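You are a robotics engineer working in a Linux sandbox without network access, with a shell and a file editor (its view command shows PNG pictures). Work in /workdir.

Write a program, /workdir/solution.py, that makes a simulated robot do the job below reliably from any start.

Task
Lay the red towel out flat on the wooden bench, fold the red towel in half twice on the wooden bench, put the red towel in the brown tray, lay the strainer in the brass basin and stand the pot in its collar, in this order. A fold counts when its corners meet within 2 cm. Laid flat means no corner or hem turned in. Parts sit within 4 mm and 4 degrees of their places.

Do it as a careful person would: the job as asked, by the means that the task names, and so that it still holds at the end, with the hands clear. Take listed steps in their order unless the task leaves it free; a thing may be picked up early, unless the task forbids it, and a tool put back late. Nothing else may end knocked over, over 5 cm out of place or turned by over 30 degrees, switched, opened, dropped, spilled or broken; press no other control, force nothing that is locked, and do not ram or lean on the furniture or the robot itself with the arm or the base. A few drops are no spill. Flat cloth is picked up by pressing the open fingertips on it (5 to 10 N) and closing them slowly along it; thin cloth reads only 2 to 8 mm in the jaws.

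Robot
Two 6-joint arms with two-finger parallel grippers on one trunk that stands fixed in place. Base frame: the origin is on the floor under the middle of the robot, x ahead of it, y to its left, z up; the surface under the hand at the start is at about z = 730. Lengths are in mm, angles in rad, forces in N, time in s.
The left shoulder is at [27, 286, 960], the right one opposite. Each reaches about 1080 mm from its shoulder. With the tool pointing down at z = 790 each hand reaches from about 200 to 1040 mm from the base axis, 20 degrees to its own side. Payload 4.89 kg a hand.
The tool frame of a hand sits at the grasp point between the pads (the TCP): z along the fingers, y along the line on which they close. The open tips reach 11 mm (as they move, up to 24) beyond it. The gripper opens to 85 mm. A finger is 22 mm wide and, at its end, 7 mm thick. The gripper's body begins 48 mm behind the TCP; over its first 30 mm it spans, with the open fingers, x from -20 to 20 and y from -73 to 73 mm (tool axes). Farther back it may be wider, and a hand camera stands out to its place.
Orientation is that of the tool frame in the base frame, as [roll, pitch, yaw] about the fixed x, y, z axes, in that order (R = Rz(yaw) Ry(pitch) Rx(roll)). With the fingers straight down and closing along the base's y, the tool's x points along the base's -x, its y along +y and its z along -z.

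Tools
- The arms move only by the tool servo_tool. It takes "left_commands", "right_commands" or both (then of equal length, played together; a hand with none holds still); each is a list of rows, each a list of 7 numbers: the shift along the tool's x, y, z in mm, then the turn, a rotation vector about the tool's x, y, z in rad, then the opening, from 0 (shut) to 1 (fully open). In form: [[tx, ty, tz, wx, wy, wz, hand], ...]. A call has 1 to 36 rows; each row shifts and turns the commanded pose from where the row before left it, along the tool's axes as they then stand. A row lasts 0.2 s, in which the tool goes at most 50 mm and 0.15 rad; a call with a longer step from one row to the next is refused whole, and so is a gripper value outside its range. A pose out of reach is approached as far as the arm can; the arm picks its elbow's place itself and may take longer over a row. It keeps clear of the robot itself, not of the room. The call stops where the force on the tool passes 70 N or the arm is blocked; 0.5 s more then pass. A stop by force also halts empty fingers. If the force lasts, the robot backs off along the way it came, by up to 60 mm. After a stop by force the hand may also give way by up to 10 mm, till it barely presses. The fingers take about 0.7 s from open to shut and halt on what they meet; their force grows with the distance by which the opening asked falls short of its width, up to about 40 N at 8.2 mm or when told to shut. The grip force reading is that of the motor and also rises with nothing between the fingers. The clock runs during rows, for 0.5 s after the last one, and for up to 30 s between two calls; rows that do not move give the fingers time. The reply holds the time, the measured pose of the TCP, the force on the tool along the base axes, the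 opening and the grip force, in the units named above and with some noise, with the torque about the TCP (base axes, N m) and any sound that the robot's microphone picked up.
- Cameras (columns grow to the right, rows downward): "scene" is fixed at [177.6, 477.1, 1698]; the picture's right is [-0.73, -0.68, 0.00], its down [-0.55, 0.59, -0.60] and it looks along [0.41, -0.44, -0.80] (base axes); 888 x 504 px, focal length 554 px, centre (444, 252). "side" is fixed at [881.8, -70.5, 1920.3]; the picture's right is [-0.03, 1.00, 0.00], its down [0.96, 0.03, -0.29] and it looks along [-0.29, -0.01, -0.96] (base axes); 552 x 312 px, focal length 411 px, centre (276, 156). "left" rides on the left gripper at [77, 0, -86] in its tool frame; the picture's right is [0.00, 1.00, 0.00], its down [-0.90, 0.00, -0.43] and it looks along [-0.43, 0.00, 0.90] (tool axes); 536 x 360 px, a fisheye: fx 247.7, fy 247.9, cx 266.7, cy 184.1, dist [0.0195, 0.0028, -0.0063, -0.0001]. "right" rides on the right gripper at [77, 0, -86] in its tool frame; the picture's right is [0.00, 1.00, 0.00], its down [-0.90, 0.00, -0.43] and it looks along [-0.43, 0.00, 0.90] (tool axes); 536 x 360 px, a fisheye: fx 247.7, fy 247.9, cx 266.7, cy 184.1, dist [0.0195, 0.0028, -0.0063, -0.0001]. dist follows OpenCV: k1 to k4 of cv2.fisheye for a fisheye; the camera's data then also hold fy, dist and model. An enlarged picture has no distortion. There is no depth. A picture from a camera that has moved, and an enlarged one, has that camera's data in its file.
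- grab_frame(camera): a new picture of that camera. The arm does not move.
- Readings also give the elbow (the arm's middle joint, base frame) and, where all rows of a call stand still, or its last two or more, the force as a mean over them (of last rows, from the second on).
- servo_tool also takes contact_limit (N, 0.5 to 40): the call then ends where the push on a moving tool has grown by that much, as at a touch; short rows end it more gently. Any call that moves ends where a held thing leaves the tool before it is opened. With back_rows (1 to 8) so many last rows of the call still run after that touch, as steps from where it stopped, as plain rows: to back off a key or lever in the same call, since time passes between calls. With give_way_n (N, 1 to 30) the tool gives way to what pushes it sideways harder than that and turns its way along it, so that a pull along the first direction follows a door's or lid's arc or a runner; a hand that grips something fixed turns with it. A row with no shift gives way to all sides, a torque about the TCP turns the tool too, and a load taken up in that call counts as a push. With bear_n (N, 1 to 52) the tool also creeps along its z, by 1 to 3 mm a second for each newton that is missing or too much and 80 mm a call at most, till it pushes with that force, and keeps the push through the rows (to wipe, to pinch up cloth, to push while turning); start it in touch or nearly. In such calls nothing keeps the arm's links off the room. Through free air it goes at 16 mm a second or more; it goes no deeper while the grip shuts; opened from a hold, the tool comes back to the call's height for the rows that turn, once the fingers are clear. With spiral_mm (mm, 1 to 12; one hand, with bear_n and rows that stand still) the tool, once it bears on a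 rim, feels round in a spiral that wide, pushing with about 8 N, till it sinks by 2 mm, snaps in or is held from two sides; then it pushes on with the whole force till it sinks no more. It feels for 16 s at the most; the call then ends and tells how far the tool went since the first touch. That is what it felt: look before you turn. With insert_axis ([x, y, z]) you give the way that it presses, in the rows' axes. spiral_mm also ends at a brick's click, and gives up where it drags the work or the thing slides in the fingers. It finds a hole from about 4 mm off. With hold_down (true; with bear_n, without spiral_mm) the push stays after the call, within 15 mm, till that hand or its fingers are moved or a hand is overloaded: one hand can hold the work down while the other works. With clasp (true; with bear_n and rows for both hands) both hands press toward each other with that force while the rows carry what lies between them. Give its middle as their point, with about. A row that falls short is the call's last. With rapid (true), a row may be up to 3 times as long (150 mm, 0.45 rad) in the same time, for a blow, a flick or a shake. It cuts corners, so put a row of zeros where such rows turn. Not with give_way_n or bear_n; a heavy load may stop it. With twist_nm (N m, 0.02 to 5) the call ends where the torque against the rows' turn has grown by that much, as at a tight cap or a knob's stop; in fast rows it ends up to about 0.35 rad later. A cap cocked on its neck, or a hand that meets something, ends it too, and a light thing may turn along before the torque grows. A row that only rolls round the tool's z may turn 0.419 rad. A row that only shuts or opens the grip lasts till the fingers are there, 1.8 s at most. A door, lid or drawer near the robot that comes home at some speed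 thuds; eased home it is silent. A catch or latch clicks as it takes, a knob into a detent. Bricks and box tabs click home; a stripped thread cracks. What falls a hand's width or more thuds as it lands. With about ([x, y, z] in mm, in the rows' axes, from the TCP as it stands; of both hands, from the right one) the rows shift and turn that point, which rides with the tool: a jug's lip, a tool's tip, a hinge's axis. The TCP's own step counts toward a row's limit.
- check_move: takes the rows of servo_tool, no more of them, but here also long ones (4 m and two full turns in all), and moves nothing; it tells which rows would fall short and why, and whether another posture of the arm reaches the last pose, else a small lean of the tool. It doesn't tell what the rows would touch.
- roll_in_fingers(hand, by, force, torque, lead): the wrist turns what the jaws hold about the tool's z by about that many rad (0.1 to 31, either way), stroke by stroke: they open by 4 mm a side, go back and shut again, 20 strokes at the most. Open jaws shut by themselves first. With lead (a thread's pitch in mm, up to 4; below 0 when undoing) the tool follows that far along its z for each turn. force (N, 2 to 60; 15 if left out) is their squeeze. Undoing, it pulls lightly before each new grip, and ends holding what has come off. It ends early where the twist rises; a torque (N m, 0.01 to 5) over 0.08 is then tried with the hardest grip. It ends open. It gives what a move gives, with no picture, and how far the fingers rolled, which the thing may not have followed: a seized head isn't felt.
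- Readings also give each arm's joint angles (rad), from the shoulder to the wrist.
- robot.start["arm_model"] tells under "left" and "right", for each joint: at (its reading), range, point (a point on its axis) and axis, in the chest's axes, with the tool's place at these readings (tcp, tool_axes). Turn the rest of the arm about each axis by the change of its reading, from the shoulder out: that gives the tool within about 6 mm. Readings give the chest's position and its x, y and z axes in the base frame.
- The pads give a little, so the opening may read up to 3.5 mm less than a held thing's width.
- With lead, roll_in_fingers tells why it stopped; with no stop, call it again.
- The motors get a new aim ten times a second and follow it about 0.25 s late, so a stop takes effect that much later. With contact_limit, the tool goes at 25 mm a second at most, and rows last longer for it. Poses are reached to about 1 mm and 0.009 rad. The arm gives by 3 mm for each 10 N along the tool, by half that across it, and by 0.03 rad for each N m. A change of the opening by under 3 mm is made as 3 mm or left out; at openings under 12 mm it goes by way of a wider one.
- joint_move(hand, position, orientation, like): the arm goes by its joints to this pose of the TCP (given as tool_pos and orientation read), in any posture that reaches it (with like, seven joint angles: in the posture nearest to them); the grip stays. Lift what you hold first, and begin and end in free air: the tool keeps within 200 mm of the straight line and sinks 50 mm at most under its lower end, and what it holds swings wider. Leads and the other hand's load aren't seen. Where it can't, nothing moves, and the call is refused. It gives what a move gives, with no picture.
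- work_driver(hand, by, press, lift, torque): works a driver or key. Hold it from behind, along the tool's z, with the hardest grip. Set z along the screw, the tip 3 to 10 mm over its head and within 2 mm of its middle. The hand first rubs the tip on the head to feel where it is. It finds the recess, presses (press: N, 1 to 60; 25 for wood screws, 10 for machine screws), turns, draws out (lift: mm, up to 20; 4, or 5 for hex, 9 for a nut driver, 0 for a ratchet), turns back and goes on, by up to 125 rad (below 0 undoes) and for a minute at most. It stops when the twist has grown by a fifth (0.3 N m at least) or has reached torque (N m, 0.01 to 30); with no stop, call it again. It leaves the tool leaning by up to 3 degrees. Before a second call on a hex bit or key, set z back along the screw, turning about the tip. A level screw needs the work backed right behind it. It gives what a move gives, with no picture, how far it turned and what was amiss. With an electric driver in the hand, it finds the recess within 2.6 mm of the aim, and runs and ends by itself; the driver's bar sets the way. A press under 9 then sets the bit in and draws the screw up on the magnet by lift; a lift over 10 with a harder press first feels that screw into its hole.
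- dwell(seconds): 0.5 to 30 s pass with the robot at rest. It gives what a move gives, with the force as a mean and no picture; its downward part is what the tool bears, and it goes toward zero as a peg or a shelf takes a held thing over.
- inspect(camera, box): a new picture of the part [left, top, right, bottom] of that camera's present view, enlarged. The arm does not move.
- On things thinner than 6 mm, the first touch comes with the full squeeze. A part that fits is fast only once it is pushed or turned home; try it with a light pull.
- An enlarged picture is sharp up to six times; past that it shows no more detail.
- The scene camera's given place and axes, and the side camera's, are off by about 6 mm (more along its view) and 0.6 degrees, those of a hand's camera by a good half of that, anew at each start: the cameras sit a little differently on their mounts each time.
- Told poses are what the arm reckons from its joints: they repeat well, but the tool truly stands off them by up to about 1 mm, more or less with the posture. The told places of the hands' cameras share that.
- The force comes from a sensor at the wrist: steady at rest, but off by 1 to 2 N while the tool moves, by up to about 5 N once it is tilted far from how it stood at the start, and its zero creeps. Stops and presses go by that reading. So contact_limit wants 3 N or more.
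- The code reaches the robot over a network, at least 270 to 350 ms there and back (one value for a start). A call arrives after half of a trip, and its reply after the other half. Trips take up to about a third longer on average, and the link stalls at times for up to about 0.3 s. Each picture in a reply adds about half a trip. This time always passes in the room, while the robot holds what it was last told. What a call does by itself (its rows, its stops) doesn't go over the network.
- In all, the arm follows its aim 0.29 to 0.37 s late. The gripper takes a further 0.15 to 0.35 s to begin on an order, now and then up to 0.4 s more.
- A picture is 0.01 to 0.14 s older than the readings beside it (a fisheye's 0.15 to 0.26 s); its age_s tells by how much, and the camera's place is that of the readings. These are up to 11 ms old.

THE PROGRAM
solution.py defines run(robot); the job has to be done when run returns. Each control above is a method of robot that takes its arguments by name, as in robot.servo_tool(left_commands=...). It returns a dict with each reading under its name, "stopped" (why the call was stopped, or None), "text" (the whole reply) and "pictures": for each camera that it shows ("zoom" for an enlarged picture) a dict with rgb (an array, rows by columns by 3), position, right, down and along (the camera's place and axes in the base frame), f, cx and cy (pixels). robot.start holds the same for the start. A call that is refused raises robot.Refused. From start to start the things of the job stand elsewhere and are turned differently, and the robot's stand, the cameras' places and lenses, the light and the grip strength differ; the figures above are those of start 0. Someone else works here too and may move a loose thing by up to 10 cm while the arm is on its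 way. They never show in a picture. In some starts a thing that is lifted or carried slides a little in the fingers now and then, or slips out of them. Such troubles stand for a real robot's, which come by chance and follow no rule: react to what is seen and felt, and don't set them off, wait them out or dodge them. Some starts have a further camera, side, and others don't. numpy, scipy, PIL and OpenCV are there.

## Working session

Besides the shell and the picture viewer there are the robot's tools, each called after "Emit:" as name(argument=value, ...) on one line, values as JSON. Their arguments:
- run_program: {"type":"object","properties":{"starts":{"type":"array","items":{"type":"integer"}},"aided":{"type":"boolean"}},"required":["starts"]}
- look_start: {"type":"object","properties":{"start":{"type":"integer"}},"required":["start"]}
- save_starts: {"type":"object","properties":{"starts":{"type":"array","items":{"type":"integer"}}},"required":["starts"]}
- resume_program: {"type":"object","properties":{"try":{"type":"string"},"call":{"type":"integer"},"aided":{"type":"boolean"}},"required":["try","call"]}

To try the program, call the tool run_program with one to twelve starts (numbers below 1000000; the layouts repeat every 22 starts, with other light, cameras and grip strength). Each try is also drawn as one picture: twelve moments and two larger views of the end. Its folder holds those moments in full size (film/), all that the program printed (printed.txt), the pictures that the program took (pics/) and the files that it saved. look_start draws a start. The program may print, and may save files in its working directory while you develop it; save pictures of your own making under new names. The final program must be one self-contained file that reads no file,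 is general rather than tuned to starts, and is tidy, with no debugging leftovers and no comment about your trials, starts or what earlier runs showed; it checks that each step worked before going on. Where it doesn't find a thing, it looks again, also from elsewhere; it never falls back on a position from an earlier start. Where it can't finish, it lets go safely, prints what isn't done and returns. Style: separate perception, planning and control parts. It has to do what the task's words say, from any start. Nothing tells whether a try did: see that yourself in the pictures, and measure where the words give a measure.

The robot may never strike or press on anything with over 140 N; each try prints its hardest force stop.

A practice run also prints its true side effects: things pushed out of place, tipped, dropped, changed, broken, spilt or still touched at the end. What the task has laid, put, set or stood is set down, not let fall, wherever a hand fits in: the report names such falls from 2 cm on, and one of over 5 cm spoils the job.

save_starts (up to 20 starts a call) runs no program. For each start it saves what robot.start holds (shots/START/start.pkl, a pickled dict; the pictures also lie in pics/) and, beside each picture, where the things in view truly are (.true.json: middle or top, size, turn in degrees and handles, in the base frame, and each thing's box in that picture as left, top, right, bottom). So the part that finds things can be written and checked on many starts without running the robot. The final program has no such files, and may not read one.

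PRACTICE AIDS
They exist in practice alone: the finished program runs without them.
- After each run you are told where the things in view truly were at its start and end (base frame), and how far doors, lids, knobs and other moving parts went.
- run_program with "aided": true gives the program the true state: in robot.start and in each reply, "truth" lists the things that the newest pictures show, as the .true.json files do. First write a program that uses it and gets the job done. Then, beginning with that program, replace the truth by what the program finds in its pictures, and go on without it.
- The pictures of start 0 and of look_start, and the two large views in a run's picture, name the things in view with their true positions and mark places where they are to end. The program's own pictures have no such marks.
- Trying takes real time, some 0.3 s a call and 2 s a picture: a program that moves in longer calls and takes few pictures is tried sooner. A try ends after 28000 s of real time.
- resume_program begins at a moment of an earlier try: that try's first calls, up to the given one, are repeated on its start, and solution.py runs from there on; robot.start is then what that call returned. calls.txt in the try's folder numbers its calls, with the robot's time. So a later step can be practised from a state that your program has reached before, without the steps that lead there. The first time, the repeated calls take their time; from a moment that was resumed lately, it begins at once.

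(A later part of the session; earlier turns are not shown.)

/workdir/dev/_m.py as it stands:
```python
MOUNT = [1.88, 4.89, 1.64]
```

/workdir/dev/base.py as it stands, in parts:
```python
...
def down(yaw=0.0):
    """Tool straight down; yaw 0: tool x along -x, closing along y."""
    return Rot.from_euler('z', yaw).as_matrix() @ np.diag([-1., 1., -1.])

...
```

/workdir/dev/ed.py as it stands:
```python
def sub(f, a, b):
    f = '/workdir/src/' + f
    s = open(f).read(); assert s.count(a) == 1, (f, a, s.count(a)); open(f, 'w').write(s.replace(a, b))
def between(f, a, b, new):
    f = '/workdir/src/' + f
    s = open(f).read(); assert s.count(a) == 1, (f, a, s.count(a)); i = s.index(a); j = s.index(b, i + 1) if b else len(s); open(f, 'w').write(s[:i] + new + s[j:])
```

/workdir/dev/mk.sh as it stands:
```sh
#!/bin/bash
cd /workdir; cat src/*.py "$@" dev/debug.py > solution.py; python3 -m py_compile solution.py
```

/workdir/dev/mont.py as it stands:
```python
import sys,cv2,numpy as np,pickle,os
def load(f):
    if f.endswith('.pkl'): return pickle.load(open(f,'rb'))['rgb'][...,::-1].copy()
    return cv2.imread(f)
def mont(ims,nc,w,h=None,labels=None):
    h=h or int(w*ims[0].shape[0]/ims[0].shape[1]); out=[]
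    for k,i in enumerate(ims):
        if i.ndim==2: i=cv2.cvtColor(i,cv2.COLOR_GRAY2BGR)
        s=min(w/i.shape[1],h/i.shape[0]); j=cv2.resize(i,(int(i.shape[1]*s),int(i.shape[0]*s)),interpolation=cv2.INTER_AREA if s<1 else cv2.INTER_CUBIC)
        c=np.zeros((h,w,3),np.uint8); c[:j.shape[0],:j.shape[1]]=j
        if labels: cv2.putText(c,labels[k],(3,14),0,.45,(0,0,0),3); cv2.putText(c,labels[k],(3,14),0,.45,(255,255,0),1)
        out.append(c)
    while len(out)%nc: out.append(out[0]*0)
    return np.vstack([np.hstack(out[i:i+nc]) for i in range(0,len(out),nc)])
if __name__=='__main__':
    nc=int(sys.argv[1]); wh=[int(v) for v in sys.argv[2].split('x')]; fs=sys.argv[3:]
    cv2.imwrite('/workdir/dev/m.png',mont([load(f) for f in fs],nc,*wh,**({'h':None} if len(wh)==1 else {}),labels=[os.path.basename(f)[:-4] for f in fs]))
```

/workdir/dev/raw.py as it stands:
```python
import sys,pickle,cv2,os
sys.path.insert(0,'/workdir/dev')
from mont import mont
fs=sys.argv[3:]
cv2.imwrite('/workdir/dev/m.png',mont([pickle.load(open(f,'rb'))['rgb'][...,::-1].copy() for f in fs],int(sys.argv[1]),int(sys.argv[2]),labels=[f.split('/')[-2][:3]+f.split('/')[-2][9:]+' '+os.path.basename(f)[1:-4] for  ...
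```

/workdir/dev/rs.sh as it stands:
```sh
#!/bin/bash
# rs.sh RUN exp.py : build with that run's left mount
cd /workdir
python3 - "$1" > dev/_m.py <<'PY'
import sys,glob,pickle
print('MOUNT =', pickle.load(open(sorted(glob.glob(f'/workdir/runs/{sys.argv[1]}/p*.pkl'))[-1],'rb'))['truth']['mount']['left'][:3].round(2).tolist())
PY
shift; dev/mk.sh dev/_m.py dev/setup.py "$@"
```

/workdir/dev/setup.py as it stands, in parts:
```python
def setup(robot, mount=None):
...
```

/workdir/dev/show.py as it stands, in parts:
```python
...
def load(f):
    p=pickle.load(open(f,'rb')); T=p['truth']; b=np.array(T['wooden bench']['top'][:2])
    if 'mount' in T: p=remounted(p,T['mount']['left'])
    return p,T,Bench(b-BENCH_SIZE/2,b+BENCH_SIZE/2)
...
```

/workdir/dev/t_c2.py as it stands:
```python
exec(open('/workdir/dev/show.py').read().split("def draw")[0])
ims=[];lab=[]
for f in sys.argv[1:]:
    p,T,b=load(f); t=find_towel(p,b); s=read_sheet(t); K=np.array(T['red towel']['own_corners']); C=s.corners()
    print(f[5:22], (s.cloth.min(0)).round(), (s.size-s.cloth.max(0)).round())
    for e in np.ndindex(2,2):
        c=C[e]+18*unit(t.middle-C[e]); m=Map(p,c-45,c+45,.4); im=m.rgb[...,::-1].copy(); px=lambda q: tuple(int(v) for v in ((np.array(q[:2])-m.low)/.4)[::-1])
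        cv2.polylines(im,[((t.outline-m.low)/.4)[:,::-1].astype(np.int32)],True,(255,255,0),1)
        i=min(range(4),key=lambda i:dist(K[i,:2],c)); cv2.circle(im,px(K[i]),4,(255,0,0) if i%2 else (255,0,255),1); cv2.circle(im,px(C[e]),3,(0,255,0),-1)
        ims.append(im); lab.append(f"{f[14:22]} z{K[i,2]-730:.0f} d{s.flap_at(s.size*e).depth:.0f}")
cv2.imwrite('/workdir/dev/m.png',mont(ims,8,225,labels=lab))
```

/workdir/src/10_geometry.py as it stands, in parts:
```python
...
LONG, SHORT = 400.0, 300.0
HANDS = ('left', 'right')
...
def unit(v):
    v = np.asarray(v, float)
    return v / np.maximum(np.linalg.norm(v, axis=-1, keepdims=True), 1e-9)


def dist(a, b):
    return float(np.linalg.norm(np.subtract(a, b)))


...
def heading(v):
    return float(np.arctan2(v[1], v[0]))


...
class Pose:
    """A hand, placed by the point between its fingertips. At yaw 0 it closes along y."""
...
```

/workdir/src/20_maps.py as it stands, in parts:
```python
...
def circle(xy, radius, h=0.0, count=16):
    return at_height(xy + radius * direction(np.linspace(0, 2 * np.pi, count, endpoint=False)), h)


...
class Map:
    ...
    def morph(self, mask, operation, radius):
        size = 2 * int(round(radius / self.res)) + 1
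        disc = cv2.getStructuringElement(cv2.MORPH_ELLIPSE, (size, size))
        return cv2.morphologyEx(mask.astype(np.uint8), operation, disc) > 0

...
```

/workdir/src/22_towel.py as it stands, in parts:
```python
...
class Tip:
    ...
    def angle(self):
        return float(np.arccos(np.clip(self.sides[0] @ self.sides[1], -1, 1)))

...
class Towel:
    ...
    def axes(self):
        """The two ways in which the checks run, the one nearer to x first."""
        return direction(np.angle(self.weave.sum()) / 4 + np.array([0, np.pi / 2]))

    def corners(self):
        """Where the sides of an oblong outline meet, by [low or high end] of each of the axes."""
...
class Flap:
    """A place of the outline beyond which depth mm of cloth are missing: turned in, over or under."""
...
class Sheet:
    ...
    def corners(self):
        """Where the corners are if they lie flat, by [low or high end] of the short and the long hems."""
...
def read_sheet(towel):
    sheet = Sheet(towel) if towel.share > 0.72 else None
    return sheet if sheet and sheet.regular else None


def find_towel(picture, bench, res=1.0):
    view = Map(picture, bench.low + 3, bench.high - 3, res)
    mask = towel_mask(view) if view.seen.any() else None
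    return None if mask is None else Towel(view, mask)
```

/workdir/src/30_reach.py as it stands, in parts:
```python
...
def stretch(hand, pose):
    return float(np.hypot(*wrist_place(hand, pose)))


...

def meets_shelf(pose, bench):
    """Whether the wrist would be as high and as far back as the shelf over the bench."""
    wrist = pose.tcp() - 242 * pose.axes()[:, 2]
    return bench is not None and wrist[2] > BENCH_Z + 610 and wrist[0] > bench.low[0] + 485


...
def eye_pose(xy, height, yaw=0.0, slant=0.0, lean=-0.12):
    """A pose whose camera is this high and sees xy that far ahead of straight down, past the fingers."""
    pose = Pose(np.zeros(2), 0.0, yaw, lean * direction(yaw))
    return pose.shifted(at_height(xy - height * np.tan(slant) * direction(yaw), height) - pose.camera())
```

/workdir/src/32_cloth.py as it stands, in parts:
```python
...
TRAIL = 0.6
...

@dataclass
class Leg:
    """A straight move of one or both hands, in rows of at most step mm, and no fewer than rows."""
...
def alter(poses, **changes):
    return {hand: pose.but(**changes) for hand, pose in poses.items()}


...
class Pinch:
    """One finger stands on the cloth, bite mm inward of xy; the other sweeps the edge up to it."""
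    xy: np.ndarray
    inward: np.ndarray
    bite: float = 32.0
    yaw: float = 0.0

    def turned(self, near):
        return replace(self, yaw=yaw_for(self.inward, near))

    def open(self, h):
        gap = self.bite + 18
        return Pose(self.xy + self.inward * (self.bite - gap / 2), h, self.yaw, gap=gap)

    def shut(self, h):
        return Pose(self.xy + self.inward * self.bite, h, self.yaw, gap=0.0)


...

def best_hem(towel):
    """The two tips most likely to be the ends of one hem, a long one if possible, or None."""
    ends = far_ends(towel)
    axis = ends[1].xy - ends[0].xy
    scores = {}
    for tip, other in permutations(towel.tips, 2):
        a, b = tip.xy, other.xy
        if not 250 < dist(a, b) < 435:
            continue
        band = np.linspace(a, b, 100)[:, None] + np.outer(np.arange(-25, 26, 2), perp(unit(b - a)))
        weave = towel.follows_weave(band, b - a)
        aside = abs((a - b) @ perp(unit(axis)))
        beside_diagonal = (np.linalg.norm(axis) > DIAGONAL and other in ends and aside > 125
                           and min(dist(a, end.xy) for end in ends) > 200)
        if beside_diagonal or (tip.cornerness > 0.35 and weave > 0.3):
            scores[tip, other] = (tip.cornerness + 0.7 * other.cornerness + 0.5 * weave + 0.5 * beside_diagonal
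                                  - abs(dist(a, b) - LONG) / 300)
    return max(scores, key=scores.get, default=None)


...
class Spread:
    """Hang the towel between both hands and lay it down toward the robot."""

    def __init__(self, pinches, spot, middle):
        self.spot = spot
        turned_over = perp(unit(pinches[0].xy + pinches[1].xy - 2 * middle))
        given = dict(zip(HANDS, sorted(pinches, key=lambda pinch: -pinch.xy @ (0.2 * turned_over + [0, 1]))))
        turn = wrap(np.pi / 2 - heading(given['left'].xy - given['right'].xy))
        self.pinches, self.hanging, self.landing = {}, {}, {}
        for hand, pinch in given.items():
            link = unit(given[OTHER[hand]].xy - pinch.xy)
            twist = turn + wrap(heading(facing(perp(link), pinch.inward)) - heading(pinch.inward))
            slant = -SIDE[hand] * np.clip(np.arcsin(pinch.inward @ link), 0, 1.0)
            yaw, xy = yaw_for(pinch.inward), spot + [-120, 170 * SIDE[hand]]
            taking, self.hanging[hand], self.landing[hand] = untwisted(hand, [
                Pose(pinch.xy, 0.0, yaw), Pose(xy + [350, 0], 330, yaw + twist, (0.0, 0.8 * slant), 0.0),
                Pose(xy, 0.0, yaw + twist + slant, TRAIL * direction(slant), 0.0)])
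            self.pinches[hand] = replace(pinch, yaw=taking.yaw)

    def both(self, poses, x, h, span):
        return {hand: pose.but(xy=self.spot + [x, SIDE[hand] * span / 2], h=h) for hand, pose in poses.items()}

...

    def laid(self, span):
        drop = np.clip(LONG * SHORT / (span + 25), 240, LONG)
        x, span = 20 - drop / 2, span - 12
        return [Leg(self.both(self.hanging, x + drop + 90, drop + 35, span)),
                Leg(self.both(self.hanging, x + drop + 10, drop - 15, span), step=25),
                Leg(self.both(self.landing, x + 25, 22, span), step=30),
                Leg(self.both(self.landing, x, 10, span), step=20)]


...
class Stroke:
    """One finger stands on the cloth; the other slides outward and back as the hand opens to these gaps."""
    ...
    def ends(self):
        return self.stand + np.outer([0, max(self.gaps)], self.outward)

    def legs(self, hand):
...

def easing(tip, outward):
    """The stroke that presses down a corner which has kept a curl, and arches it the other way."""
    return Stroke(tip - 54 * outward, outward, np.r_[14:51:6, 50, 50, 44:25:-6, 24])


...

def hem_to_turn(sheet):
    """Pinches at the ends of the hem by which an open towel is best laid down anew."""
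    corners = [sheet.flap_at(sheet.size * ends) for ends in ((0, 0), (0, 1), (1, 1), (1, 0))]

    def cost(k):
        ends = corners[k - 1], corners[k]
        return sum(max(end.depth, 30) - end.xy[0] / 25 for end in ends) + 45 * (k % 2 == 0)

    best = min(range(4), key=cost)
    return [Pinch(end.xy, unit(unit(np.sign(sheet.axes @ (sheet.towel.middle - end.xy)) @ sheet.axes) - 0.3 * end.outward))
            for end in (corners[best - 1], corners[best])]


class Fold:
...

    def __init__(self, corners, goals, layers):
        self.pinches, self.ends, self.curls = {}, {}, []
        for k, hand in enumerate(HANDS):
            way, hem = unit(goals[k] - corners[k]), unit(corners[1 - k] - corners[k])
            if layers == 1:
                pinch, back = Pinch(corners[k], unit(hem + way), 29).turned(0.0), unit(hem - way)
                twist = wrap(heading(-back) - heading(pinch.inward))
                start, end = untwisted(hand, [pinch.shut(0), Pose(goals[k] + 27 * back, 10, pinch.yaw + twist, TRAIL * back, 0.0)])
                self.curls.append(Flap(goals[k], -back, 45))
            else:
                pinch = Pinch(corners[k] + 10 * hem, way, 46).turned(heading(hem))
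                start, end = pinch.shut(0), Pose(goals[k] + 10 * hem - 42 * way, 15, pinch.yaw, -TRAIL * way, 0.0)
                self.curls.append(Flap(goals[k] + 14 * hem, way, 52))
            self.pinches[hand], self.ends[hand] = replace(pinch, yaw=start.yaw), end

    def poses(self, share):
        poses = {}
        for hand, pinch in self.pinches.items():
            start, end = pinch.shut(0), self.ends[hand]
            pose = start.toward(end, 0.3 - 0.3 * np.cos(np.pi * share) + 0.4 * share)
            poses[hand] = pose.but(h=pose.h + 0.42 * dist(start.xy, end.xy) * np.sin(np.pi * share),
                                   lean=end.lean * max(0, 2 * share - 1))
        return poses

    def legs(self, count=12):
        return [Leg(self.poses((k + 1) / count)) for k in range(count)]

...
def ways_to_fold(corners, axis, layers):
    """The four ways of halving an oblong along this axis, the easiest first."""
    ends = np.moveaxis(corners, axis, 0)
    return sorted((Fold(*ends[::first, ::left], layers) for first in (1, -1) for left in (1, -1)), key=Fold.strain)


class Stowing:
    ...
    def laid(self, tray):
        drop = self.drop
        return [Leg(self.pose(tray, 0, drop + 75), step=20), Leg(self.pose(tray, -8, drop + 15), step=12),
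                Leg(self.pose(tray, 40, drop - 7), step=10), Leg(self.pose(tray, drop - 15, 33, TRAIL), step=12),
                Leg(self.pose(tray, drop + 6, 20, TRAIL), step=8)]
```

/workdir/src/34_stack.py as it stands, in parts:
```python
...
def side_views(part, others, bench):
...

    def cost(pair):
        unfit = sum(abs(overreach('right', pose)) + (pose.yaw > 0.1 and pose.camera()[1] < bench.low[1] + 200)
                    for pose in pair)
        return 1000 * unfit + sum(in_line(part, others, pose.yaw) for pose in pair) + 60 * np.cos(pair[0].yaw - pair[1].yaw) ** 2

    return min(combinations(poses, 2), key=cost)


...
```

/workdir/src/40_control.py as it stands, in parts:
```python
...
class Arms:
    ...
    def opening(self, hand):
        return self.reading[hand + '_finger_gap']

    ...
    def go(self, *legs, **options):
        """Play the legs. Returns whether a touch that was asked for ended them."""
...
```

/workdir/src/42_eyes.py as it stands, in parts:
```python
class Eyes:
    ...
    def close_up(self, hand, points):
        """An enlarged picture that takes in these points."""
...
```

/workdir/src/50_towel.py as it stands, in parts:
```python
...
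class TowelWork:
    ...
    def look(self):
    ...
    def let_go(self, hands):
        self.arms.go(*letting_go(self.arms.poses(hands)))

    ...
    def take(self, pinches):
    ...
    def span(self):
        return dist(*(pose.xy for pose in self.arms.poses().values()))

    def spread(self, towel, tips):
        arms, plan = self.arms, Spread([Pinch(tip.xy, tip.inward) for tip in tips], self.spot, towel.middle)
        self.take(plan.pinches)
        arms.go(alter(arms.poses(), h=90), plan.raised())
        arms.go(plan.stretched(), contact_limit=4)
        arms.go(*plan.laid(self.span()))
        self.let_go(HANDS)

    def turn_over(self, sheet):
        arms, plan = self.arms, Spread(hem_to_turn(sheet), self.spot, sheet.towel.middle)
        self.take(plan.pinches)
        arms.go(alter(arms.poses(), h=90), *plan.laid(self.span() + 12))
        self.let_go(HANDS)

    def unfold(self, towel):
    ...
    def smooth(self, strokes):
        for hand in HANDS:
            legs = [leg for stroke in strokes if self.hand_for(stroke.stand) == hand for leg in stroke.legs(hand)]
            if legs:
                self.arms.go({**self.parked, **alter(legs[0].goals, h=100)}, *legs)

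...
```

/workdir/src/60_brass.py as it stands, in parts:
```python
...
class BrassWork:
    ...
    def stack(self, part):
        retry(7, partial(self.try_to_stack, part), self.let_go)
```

```bash
cd /workdir && cp -r src src_bak1 && python3 - <<'E'
exec(open('dev/ed.py').read())
sub('30_reach.py','''def meets_shelf(''','''def too_far(hand, xy):
    """By how many mm the upright hand falls short of this place on the bench."""
    return max(0.0, stretch(hand, Pose(xy, 0.0)) - 790)


def meets_shelf(''')
sub('32_cloth.py','bite: float = 32.0','bite: float = 42.0')
sub('32_cloth.py','''def best_hem(towel):''','''def too_far_for_both(ends):
    return min(too_far('left', a.xy) + too_far('right', b.xy) for a, b in permutations(ends))


def best_hem(towel):''')
sub('32_cloth.py','if not 250 < dist(a, b) < 435:','if not 250 < dist(a, b) < 435 or too_far_for_both((tip, other)):')
sub('32_cloth.py','''    """Hang the towel between both hands and lay it down toward the robot."""''','''    """Hang the towel between both hands, swing it out and lay it down toward the robot."""''')
sub('32_cloth.py','''        given = dict(zip(HANDS, sorted(pinches, key=lambda pinch: -pinch.xy @ (0.2 * turned_over + [0, 1]))))
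''','''
        def cost(pair):
            left, right = (pinch.xy for pinch in pair)
            return (right - left) @ (0.2 * turned_over + [0, 1]) + 20 * (too_far('left', left) + too_far('right', right))

        given = dict(zip(HANDS, min(permutations(pinches), key=cost)))
''')
between('32_cloth.py','    def laid(self, span):','@dataclass\nclass Stroke','''    def fling(self, span):
        """The legs that get ready, the quick ones that swing the free hem out, and those that lay the held one down."""
        drop = np.clip(LONG * SHORT / (span + 55) - 38, 225, 360)
        x = 10 - drop / 2
        ready = self.both(self.hanging, x + drop - 195, drop + 70, span)
        return ([Leg(ready), Leg(ready, rows=3)],
                [Leg(self.both(self.hanging, x + drop + ahead, drop + up, span), step)
                 for ahead, up, step in ((-135, 70, 31), (75, 40, 72), (-85, -110, 75))],
                [Leg(self.both(self.landing, x + 25, 22, span), step=30), Leg(self.both(self.landing, x, 10, span), step=20)])


''')
between('32_cloth.py','def easing(','def hem_to_turn','''def uncurling(corner, outward):
    """The stroke that presses down a corner that stands up, bends it the other way and lays it out again."""
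    return Stroke(corner - 54 * outward, outward, np.r_[14:47:6, 46, 46, 40:3:-6, 4, 4, 14:71:8])


''')
sub('32_cloth.py','''+ 45 * (k % 2 == 0)''','''+ 45 * (k % 2 == 0) + 20 * too_far_for_both(ends)''')
between('32_cloth.py','''    def __init__(self, corners, goals, layers):''','    def poses(self, share)','''    def __init__(self, corners, goals, layers):
        self.pinches, self.ends, self.curls = {}, {}, []
        self.way = unit((goals - corners).sum(0))
        for k, hand in enumerate(HANDS):
            hem = unit(corners[1 - k] - corners[k])
            pinch = self.pinches[hand] = Pinch(corners[k] + 10 * hem, self.way, 46).turned(heading(hem + [1.2, 0]))
            self.ends[hand] = Pose(goals[k] + 10 * hem - 42 * self.way, 5 + 5 * layers, pinch.yaw, -TRAIL * self.way, 0.0)
            self.curls.append(Flap(goals[k] + 14 * hem, self.way, 52))

''')
sub('50_towel.py','''        arms.go(*plan.laid(self.span()))
        self.let_go(HANDS)
''','''        self.lay_down(plan, self.span() - 15)
''')
sub('50_towel.py','''        arms.go(alter(arms.poses(), h=90), *plan.laid(self.span() + 12))
        self.let_go(HANDS)
''','''        arms.go(alter(arms.poses(), h=90))
        self.lay_down(plan, self.span())
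''')
sub('50_towel.py','''    def spread(self''','''    def lay_down(self, plan, span):
        ready, swing_out, land = plan.fling(span)
        self.arms.go(*ready)
        self.arms.go(*swing_out, rapid=True)
        self.arms.go(*land)
        self.let_go(HANDS)

    def spread(self''')
E
cat > dev/e31.py <<'E'
def rel():
    K = corners(); b = K[np.argmin(K[:, 2])]; return (K[np.argsort(K[:, 2])] - [b[0], b[1], 730]).astype(int).tolist()
def run(robot):
    w = setup(robot, MOUNT); a = w.arms; t = w.look(); s = read_sheet(t); K = corners(); k = int(np.argmax(K[:, 2]))
    print('start', corners().astype(int).tolist())
    c = min(s.corners().reshape(4, 2), key=lambda c: dist(c, K[k, :2])); o = -unit(np.sign(s.axes @ (t.middle - c)) @ s.axes)
    for dy in (200, -200):
        a.go({'left': eye_pose(t.middle + [0, dy], 420)}); w.eyes.close_up('left', circle(t.middle, 290))
    w.smooth([uncurling(c, o)]); t = w.look(); s = read_sheet(t); print('uncurl', corners().astype(int).tolist(), SPY.truth['red towel']['top_z'])
    plan = ways_to_fold(s.corners(), 1, 1)[0]
    w.take(plan.pinches); print([a.opening(h) for h in HANDS], corners().astype(int).tolist())
    a.go(*plan.legs()); w.let_go(HANDS); w.look(); print('fold1', corners().astype(int).tolist())
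    w.smooth(list(map(sweeping, plan.curls))); t = w.look(); print('swept', corners().astype(int).tolist())
    plan = ways_to_fold(t.corners(), 0, 2)[0]
    w.take(plan.pinches); print([a.opening(h) for h in HANDS], corners().astype(int).tolist())
    a.go(*plan.legs()); w.let_go(HANDS); w.look(); print('fold2', corners().astype(int).tolist())
    w.smooth(list(map(sweeping, plan.curls))); w.look(); print('swept', corners().astype(int).tolist(), rel())
E
dev/rs.sh 037_start129 dev/e31.py
```

```text
(no output)
```

Emit:
resume_program(try="037_start129", call=112, aided=true)

```text
start 129: the program ran to its end; ended at 538 s after 35 calls; force stops 0; side effects: none; picture: runs/047_start129/film.png
truly, at the start (base frame, mm): red towel middle [622.0, 61.0, 751.0], its own corners [[717.0, 0.0, 731.0], [591.0, 72.0, 732.0], [570.0, -6.0, 731.0], [693.0, 124.0, 731.0]], 21% lying open; wooden bench top [678.0, -370.0, 730.0], turned 90.0 degrees; towel tray top [391.0, -663.0, 735.0], turned -91.0 degrees; brass basin middle [657.0, -512.0, 755.0], turned 160.0 degrees; brass strainer middle [628.0, -723.0, 744.0], turned -90.0 degrees; brass water pot middle [787.0, -681.0, 783.0], turned 135.0 degrees; brown tray middle [391.0, -663.0, 741.0], turned -91.0 degrees; reed mat middle [678.0, -635.0, 732.0], turned -90.0 degrees
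truly, at the end (base frame, mm): red towel middle [642.0, -92.0, 735.0], its own corners [[701.0, -195.0, 745.0], [715.0, -192.0, 731.0], [693.0, -197.0, 740.0], [703.0, -195.0, 736.0]], 27% lying open; wooden bench top [678.0, -370.0, 730.0], turned 90.0 degrees; towel tray top [391.0, -663.0, 735.0], turned -91.0 degrees; brass basin middle [657.0, -512.0, 755.0], turned 160.0 degrees; brass strainer middle [628.0, -723.0, 744.0], turned -90.0 degrees; brass water pot middle [787.0, -681.0, 783.0], turned 135.0 degrees; reed mat middle [678.0, -635.0, 732.0], turned -90.0 degrees; brown tray middle [391.0, -663.0, 741.0], turned -91.0 degrees
start [[418, -188, 733], [431, 212, 750], [721, 205, 731], [704, -199, 736]]
uncurl [[417, -186, 733], [430, 220, 738], [719, 208, 731], [703, -197, 736]] 743.0
[2.5, 1.5] [[419, -184, 733], [437, 184, 751], [715, 172, 738], [704, -191, 736]]
fold1 [[420, -189, 734], [411, -169, 740], [694, -181, 751], [705, -196, 738]]
swept [[416, -187, 733], [408, -179, 736], [696, -191, 749], [708, -193, 737]]
[4.4, 2.9] [[446, -189, 740], [448, -173, 776], [694, -190, 749], [705, -192, 737]]
fold2 [[661, -192, 753], [699, -173, 769], [691, -193, 746], [702, -193, 738]]
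swept [[701, -195, 745], [715, -192, 731], [693, -197, 740], [703, -195, 736]] [[0, 0, 1], [-12, -3, 6], [-22, -5, 10], [-14, -3, 15]]
```

```bash
cd /workdir && ls runs/047_start129/*.pkl; python3 dev/raw.py 4 400 runs/047_start129/p*.pkl
```

```text
runs/047_start129/p001_look.pkl
runs/047_start129/p002_look.pkl
runs/047_start129/p003_look.pkl
runs/047_start129/p004_smooth.pkl
runs/047_start129/p005_smooth.pkl
runs/047_start129/p006_smooth.pkl
runs/047_start129/p007_smooth.pkl
runs/047_start129/p008_smooth.pkl
```

View /workdir/dev/m.png

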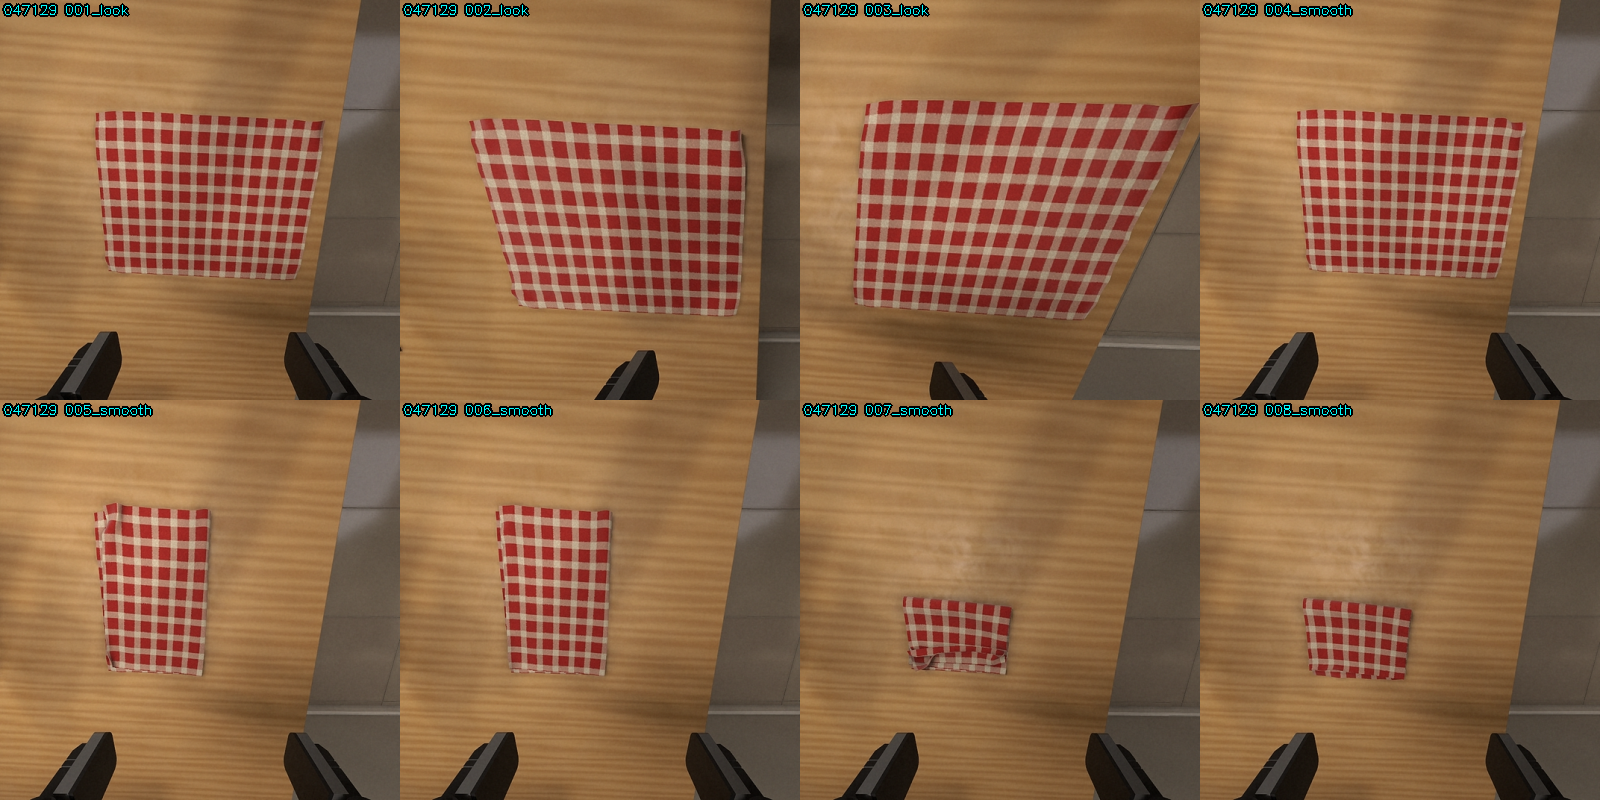

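```bash
cd /workdir && cut -c1-210 runs/047_start129/log.txt | sed -n 12,44p; python3 dev/t_c2.py runs/047_start129/p001_look.pkl runs/047_start129/p004_smooth.pkl; python3 - <<'E'
exec(open('/workdir/dev/show.py').read().split("def draw")[0])
p,T,b=load('/workdir/runs/047_start129/p004_smooth.pkl'); print(read_sheet(find_towel(p,b)).corners().round())
p,T,b=load('/workdir/runs/047_start129/p006_smooth.pkl'); print(find_towel(p,b).corners().round())
E
```

```text
  [52] t=463.3 l [715.5, 204.2, 127.4] F[0.5, -0.2, -0.3] g65.2 r [433.6, 216.1, 128.2] F[-0.9, -0.4, 0.6] g63.3 
  [56] t=465.4 l [714.9, 203.4, 18.6] F[-0.7, -0.2, 3.0] g65.5 r [435.7, 217.0, 19.4] F[-1.1, -0.3, 3.6] g63.6 
  [65] t=468.3 l [712.4, 172.1, 31.1] F[-0.7, 0.3, -0.6] g2.5 r [434.6, 184.3, 30.3] F[0.2, -0.1, -0.1] g1.5 
  [77] t=471.7 l [692.8, -170.3, 32.1] F[-0.3, 0.1, -0.1] g2.5 r [420.9, -162.3, 30.4] F[-1.4, -0.9, 1.3] g1.5 
  [102] t=479.0 l [679.0, -198.1, 93.0] F[0.6, 0.2, -0.6] g23.9 r [419.5, -202.2, 86.5] F[-1.4, -1.4, -0.2] g23.6 
  [105] t=481.7 l [645.1, 1.0, 404.4] F[0.6, -0.2, -0.8] g85.1 r [522.3, -469.1, 260.4] F[-0.5, -0.4, 0.1] g85.1 
pic 5 smooth [[420, -189, 734], [411, -169, 740], [694, -181, 751], [705, -196, 738]] 0.51 751.0
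== smooth
  [126] t=490.8 l [425.1, -117.4, 70.3] F[0.7, -0.4, -0.6] g0.0 r [519.7, -470.3, 260.8] F[-0.5, -0.3, 0.3] g85.1 
  [139] t=495.2 l [423.1, -155.9, 61.0] F[0.3, -0.3, -0.7] g76.0 r [519.8, -470.3, 260.7] F[-0.2, -0.3, 0.4] g85.1 
  [144] t=498.9 l [645.5, -0.2, 404.9] F[0.3, -0.1, -1.0] g85.1 r [519.7, -470.0, 261.0] F[-0.4, -0.4, 0.2] g85.1 
pic 6 smooth [[416, -187, 733], [408, -179, 736], [696, -191, 749], [708, -193, 737]] 0.51 749.0
  [150] t=503.2 l [429.4, 10.5, 128.0] F[0.6, 0.0, 0.4] g64.4 r [415.5, -177.1, 126.7] F[-0.2, -0.4, 0.2] g64.4 
  [154] t=505.4 l [430.1, 11.0, 19.3] F[0.6, -0.3, 2.1] g64.4 r [417.4, -176.9, 19.5] F[-1.1, -0.7, 4.9] g64.8 
  [167] t=508.3 l [461.4, 9.6, 30.4] F[0.1, -1.0, -0.6] g4.4 r [446.8, -178.7, 30.6] F[-0.2, 0.1, -0.1] g2.9 
  [188] t=511.8 l [686.4, 0.2, 35.2] F[1.1, -0.6, -1.8] g4.0 r [679.5, -188.4, 33.6] F[-0.7, 0.2, 2.5] g2.9 
  [202] t=514.7 l [724.0, 0.3, 93.9] F[1.4, -0.4, -2.1] g24.3 r [718.7, -190.6, 91.3] F[-0.6, -0.4, 1.8] g23.9 
  [208] t=518.9 l [647.0, -0.8, 405.0] F[0.3, -0.5, -1.0] g85.1 r [519.8, -468.5, 261.4] F[-0.9, -0.4, 0.0] g85.1 
pic 7 smooth [[661, -192, 753], [699, -173, 769], [691, -193, 746], [702, -193, 738]] 0.25 769.0
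== smooth
  [232] t=528.6 l [663.5, -76.5, 67.9] F[0.0, 0.2, -0.7] g46.0 r [520.1, -470.2, 261.3] F[-0.5, -0.3, -0.1] g85.1 
  [248] t=533.5 l [674.4, -185.5, 60.6] F[0.1, -0.3, -0.8] g76.4 r [520.1, -470.1, 261.4] F[-0.3, -0.5, -0.1] g85.1 
  [253] t=537.6 l [646.4, 0.4, 405.3] F[0.6, -0.4, -1.2] g85.1 r [520.1, -470.1, 261.4] F[0.0, -0.7, 0.4] g85.1 
pic 8 smooth [[701, -195, 745], [715, -192, 731], [693, -197, 740], [703, -195, 736]] 0.27 750.0
047_start129/p001 [-3. -1.] [-3. -2.]
047_start129/p004 [-1. -2.] [-3. -1.]
[[[ 409. -190.]
  [ 426.  231.]]

 [[ 705. -202.]
  [ 725.  217.]]]
[[[ 402. -186.]
  [ 416.   22.]]

 [[ 707. -201.]
  [ 716.    8.]]]
```

View /workdir/dev/m.png

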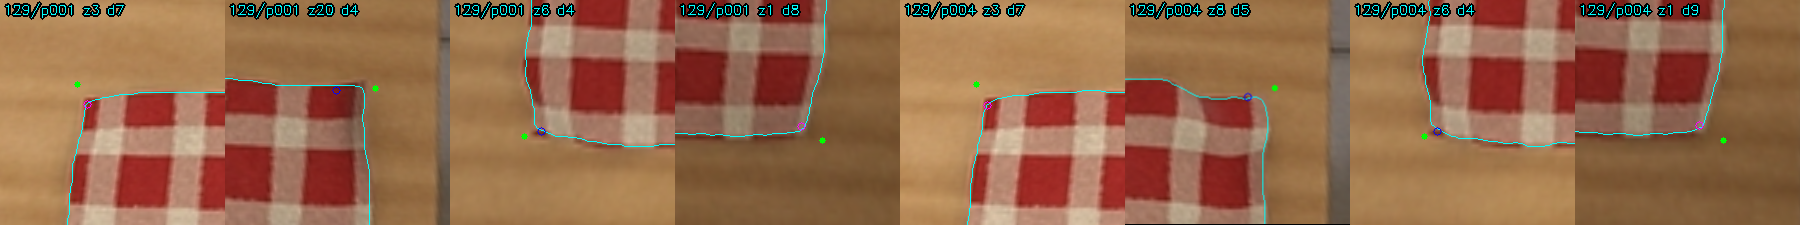

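```bash
cd /workdir && python3 - <<'E'
exec(open('/workdir/dev/show.py').read().split("def draw")[0])
def tips(t):
    ax=t.axes(); out=[]
    for e in np.ndindex(2,2):
        o=(2*np.array(e)-1)@ax; d=t.outline@o/1.414; w=d>d.max()-2; q=t.outline[w].mean(0); out.append(q+unit(o)*(d.max()-q@o/1.414))
    return np.array(out)
for f in sorted(glob.glob('runs/039*/p*.pkl')+glob.glob('runs/040*/p*.pkl')+glob.glob('runs/047*/p00[14568]*.pkl')+glob.glob('runs/037_start117/p0[12]*.pkl')[5:14]):
    p,T,b=load(f)
    if p['position'][2]>1400: continue
    t=find_towel(p,b)
    if t: print(f[5:30], '%.2f'%t.share, tips(t).round().astype(int).tolist(), np.array(T['red towel']['own_corners'],int).tolist())
E
```

```text
037_start117/p010_spread. 0.82 [[444, -210], [443, 187], [668, -238], [709, 171]] [[434, 181, 733], [503, -207, 739], [670, -239, 731], [716, 175, 731]]
037_start117/p013_smooth. 1.01 [[427, -210], [421, 200], [713, -208], [705, 195]] [[712, 199, 731], [717, -209, 732], [427, -209, 732], [424, 198, 743]]
037_start117/p014_turn_ov 0.99 [[435, -200], [430, 193], [706, -214], [714, 197]] [[432, 191, 743], [437, -196, 742], [711, -210, 731], [720, 202, 731]]
037_start117/p016_calibra 1.00 [[413, -238], [413, 170], [696, -237], [699, 171]] [[416, 171, 740], [414, -237, 735], [701, -239, 731], [705, 175, 731]]
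037_start117/p017_calibra 1.00 [[411, -238], [414, 168], [697, -238], [699, 170]] [[416, 171, 740], [414, -237, 735], [701, -239, 731], [705, 175, 731]]
037_start117/p019_smooth. 1.01 [[412, -240], [417, 167], [698, -238], [699, 171]] [[417, 169, 736], [413, -237, 735], [701, -239, 731], [705, 175, 731]]
037_start117/p023_smooth. 0.51 [[398, -14], [405, 181], [694, -22], [685, 177]] [[409, 186, 735], [406, 179, 741], [687, 176, 741], [690, 173, 731]]
037_start117/p025_smooth. 0.26 [[556, -27], [554, 177], [699, -20], [692, 179]] [[559, 48, 749], [695, 178, 737], [692, 179, 735], [693, 177, 731]]
037_start117/p028_stow.pk 0.33 [[303, -710], [264, -517], [444, -711], [447, -509]] [[291, -648, 777], [421, -542, 736], [397, -569, 736], [386, -594, 736]]
039_start117/p001_look.pk 0.50 [[398, -13], [405, 182], [695, -21], [686, 177]] [[409, 186, 735], [406, 179, 741], [687, 176, 741], [690, 173, 731]]
039_start117/p003_sc.pkl 0.27 [[547, -23], [547, 187], [690, -23], [691, 180]] [[677, 181, 743], [692, 177, 746], [687, 177, 737], [690, 174, 731]]
039_start117/p005_smooth. 0.27 [[553, -24], [553, 187], [694, -24], [701, 179]] [[686, 185, 740], [703, 178, 741], [695, 178, 735], [698, 176, 732]]
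040_start120/p001_look.pk 0.51 [[443, -114], [437, 85], [732, -106], [737, 80]] [[734, -105, 736], [718, -106, 742], [442, -115, 732], [444, -113, 731]]
040_start120/p003_sc.pkl 0.27 [[590, -118], [592, 89], [737, -121], [735, 83]] [[733, -105, 735], [718, -108, 741], [734, -116, 748], [695, -112, 749]]
040_start120/p005_smooth. 0.26 [[603, -116], [609, 93], [733, -114], [754, 80]] [[746, -103, 733], [726, -107, 736], [748, -118, 740], [727, -113, 748]]
047_start129/p001_look.pk 1.04 [[417, -187], [430, 222], [703, -200], [722, 206]] [[418, -188, 733], [431, 212, 750], [721, 205, 731], [704, -199, 736]]
047_start129/p004_smooth. 1.04 [[416, -185], [432, 226], [702, -198], [720, 209]] [[417, -186, 733], [430, 220, 738], [719, 208, 731], [703, -197, 736]]
047_start129/p005_smooth. 0.53 [[417, -186], [414, 18], [704, -197], [718, 3]] [[420, -189, 734], [411, -169, 740], [694, -181, 751], [705, -196, 738]]
047_start129/p006_smooth. 0.53 [[408, -182], [414, 19], [705, -196], [717, 6]] [[416, -187, 733], [408, -179, 736], [696, -191, 749], [708, -193, 737]]
047_start129/p008_smooth. 0.28 [[558, -194], [580, 20], [708, -196], [725, 4]] [[701, -195, 745], [715, -192, 731], [693, -197, 740], [703, -195, 736]]
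```

```bash
cd /workdir && for r in 039_start117 040_start120; do grep -E '^  \[' runs/$r/log.txt | cut -c1-150 | sed -n 4,5p; done
```

```text
  [18] t=366.9 l [449.2, 174.5, 29.7] F[0.2, -1.0, -0.7] g2.9 r [442.7, -7.8, 30.2] F[-0.3, 1.0, -0.5] g3.5 
  [29] t=370.5 l [661.5, 171.7, 34.4] F[0.2, 0.1, -0.3] g3.2 r [666.9, -9.9, 35.3] F[-0.2, 0.1, -1.2] g3.5 
  [21] t=386.2 l [483.6, 75.2, 30.4] F[0.6, -1.3, 0.7] g3.5 r [481.5, -107.7, 30.0] F[-0.1, 0.2, -0.8] g3.5 
  [35] t=390.4 l [705.2, 71.9, 36.1] F[0.6, -1.3, 0.4] g3.5 r [704.6, -104.5, 34.6] F[-0.6, -0.5, -0.7] g3.5 
```

```bash
cd /workdir && python3 - <<'E'
exec(open('dev/ed.py').read())
between('22_towel.py','''    def corners(self):
        """Where the sides''','    def find_tips','''    def diagonals(self):
        """The ways out to the corners of an oblong outline, by [low or high end] of each of the axes."""
        return unit(np.array(list(product((-1, 1), repeat=2))) @ self.axes()).reshape(2, 2, 2)

    def corners(self):
        reach = self.diagonals() @ self.outline.T
        weights = np.exp(2 * (reach - reach.max(-1, keepdims=True)))
        return weights @ self.outline / weights.sum(-1, keepdims=True)

''')
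between('22_towel.py','''    def corners(self):
        """Where the corners are if''','    def flap_at','')
E
python3 - <<'E'
exec(open('/workdir/dev/show.py').read().split("def draw")[0])
ts=[]
for f in sorted(glob.glob('runs/047*/p00[123]*.pkl')):
    p,T,b=load(f); t=find_towel(p,b); ts.append(t); print(p['position'].round(), t.corners().round(1).reshape(4,2).tolist(), t.whole)
d=ts[0].diagonals()
print((((ts[2].corners()-ts[1].corners())*d).sum(-1)/d[...,1]).round(1), T['red towel']['own_corners'])
for f in sorted(glob.glob('runs/039*/p*.pkl')+glob.glob('runs/040*/p*.pkl')+glob.glob('runs/047*/p00[5678]*.pkl')+glob.glob('runs/037_start117/p02*.pkl')+glob.glob('runs/037_start120/p02*.pkl')):
    p,T,b=load(f)
    if p['position'][2]>1400: continue
    t=find_towel(p,b)
    if t and t.share<.7: print(f[5:30], '%.3f'%t.share, np.ptp(t.outline@t.axes().T,axis=0).round(), np.linalg.norm(np.diff(t.corners(),axis=0),axis=-1).round().ravel(), np.linalg.norm(np.diff(t.corners(),axis=1),axis=-1).round().ravel())
E
```

```text
[5.850e+02 1.000e+00 1.231e+03] [[417.5, -187.4], [430.4, 222.0], [702.3, -200.7], [721.9, 205.1]] True
[ 572.  210. 1150.] [[415.4, -191.1], [427.5, 213.1], [700.8, -204.8], [720.8, 203.4]] True
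[ 567. -182. 1145.] [[419.5, -184.4], [431.3, 235.4], [704.9, -197.1], [725.2, 206.8]] True
[[11.2 18.9]
 [ 3.9  8.2]] [[418.0, -188.0, 733.0], [431.0, 212.0, 750.0], [721.0, 205.0, 731.0], [704.0, -199.0, 736.0]]
037_start117/p021_fold.pk 0.512 [302. 210.] [297. 288.] [202. 200.]
037_start117/p022_smooth. 0.512 [301. 211.] [298. 289.] [202. 205.]
037_start117/p023_smooth. 0.505 [301. 208.] [296. 280.] [194. 198.]
037_start117/p024_fold.pk 0.278 [193. 220.] [141. 135.] [204. 197.]
037_start117/p025_smooth. 0.258 [152. 209.] [142. 137.] [204. 199.]
037_start117/p026_smooth. 0.253 [150. 210.] [138. 134.] [203. 201.]
037_start117/p027_stow.pk 0.351 [248. 330.] [110. 199.] [335. 252.]
037_start117/p028_stow.pk 0.333 [199. 238.] [140. 184.] [196. 201.]
037_start120/p025_fold.pk 0.506 [305. 207.] [289. 299.] [199. 186.]
037_start120/p026_smooth. 0.517 [309. 211.] [289. 301.] [203. 198.]
037_start120/p027_smooth. 0.515 [308. 211.] [280. 301.] [194. 202.]
037_start120/p028_fold.pk 0.307 [214. 225.] [142. 140.] [210. 209.]
037_start120/p029_smooth. 0.306 [214. 229.] [145. 182.] [163. 198.]
039_start117/p001_look.pk 0.504 [301. 208.] [297. 280.] [195. 198.]
039_start117/p003_sc.pkl 0.268 [161. 222.] [142. 144.] [209. 203.]
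039_start117/p005_smooth. 0.269 [161. 221.] [140. 147.] [210. 203.]
040_start120/p001_look.pk 0.507 [305. 207.] [289. 299.] [200. 186.]
040_start120/p003_sc.pkl 0.265 [161. 213.] [146. 142.] [207. 204.]
040_start120/p005_smooth. 0.260 [155. 220.] [131. 145.] [207. 196.]
047_start129/p005_smooth. 0.530 [312. 218.] [286. 304.] [205. 201.]
047_start129/p006_smooth. 0.532 [312. 217.] [299. 302.] [198. 201.]
047_start129/p007_smooth. 0.252 [155. 219.] [143. 138.] [213. 202.]
047_start129/p008_smooth. 0.279 [167. 220.] [152. 145.] [214. 197.]
```

```bash
cd /workdir && cat > dev/t_lat.py <<'E'
exec(open('/workdir/dev/show.py').read().split("def draw")[0])
def count_field(towel, way, degree):
    view, turn = towel.view, 2j*np.pi
    xy, red, inner = (layer[::3, ::3] for layer in (view.xy, view.red, view.morph(towel.mask, cv2.MORPH_ERODE, 22 if degree>2 else 8)))
    red = (red - red[inner].mean()) * inner
    x, y = np.moveaxis((xy - towel.middle) / 200, -1, 0)
    warps = np.stack([x ** i * y ** j for i in range(degree+1) for j in range(degree+1 - i)][1:], -1)
    count = xy @ way / 33.5
    wave = ndimage.gaussian_filter(red * np.exp(-turn * count), 5) * inner
    steps = np.concatenate([(np.roll(wave, 1, axis) * wave.conj())[inner] for axis in (0, 1)])
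    terms = np.concatenate([(np.roll(warps, 1, axis) - warps)[inner] for axis in (0, 1)])
    fit = np.linalg.lstsq(terms * abs(steps)[:, None], np.angle(steps) * abs(steps), rcond=None)[0]
    count += warps @ fit / (2 * np.pi)
    wave = red * np.exp(-turn * count)
    count += (np.angle(wave.sum()) + (degree>2)*np.angle(ndimage.gaussian_filter(wave, 7) / wave.sum())) / (2 * np.pi)
    return count
ims=[];lab=[]
for f in sys.argv[1:]:
    p,T,b=load(f); t=find_towel(p,b); v=t.view
    cs=[count_field(t,w,3 if t.share>.7 else 1) for w in t.axes()]
    red=v.red[::3,::3]; m=v.morph(t.mask,cv2.MORPH_ERODE,3)[::3,::3]
    c0,c1=[np.cos(2*np.pi*c) for c in cs]
    want=np.minimum(c0,c1); sure=(abs(want)>.45)&m
    thr=(np.median(red[sure&(want>0)])+np.percentile(red[sure&(want<0)],70))/2
    bad=sure&((red>thr)!=(want>0))
    im=v.rgb[...,::-1].copy(); B=cv2.resize(bad.astype(np.uint8),None,fx=3,fy=3,interpolation=cv2.INTER_NEAREST)[:im.shape[0],:im.shape[1]]>0
    im[B]=(255,128,0)
    c=((t.outline.min(0)+t.outline.max(0))/2-v.low)[::-1]; h=np.ptp(t.outline,axis=0).max()+30
    ims.append(cv2.getRectSubPix(im,(int(h),int(h)),tuple(map(float,c)))); lab.append(f"{f[5:8]}{f[14:22]} {bad.sum()/sure.sum():.3f}")
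cv2.imwrite('/workdir/dev/m.png',mont(ims,6,300,labels=lab))
E
python3 dev/t_lat.py runs/037_start117/p02[3-6]*.pkl runs/037_start120/p02[789]*.pkl runs/040*/p00[35]*.pkl runs/047*/p00[578]*.pkl runs/046*/p*.pkl runs/044*/p002*.pkl runs/037_start117/p01[01]*.pkl runs/037_start125/p015*.pkl
```

```text
(no output)
```

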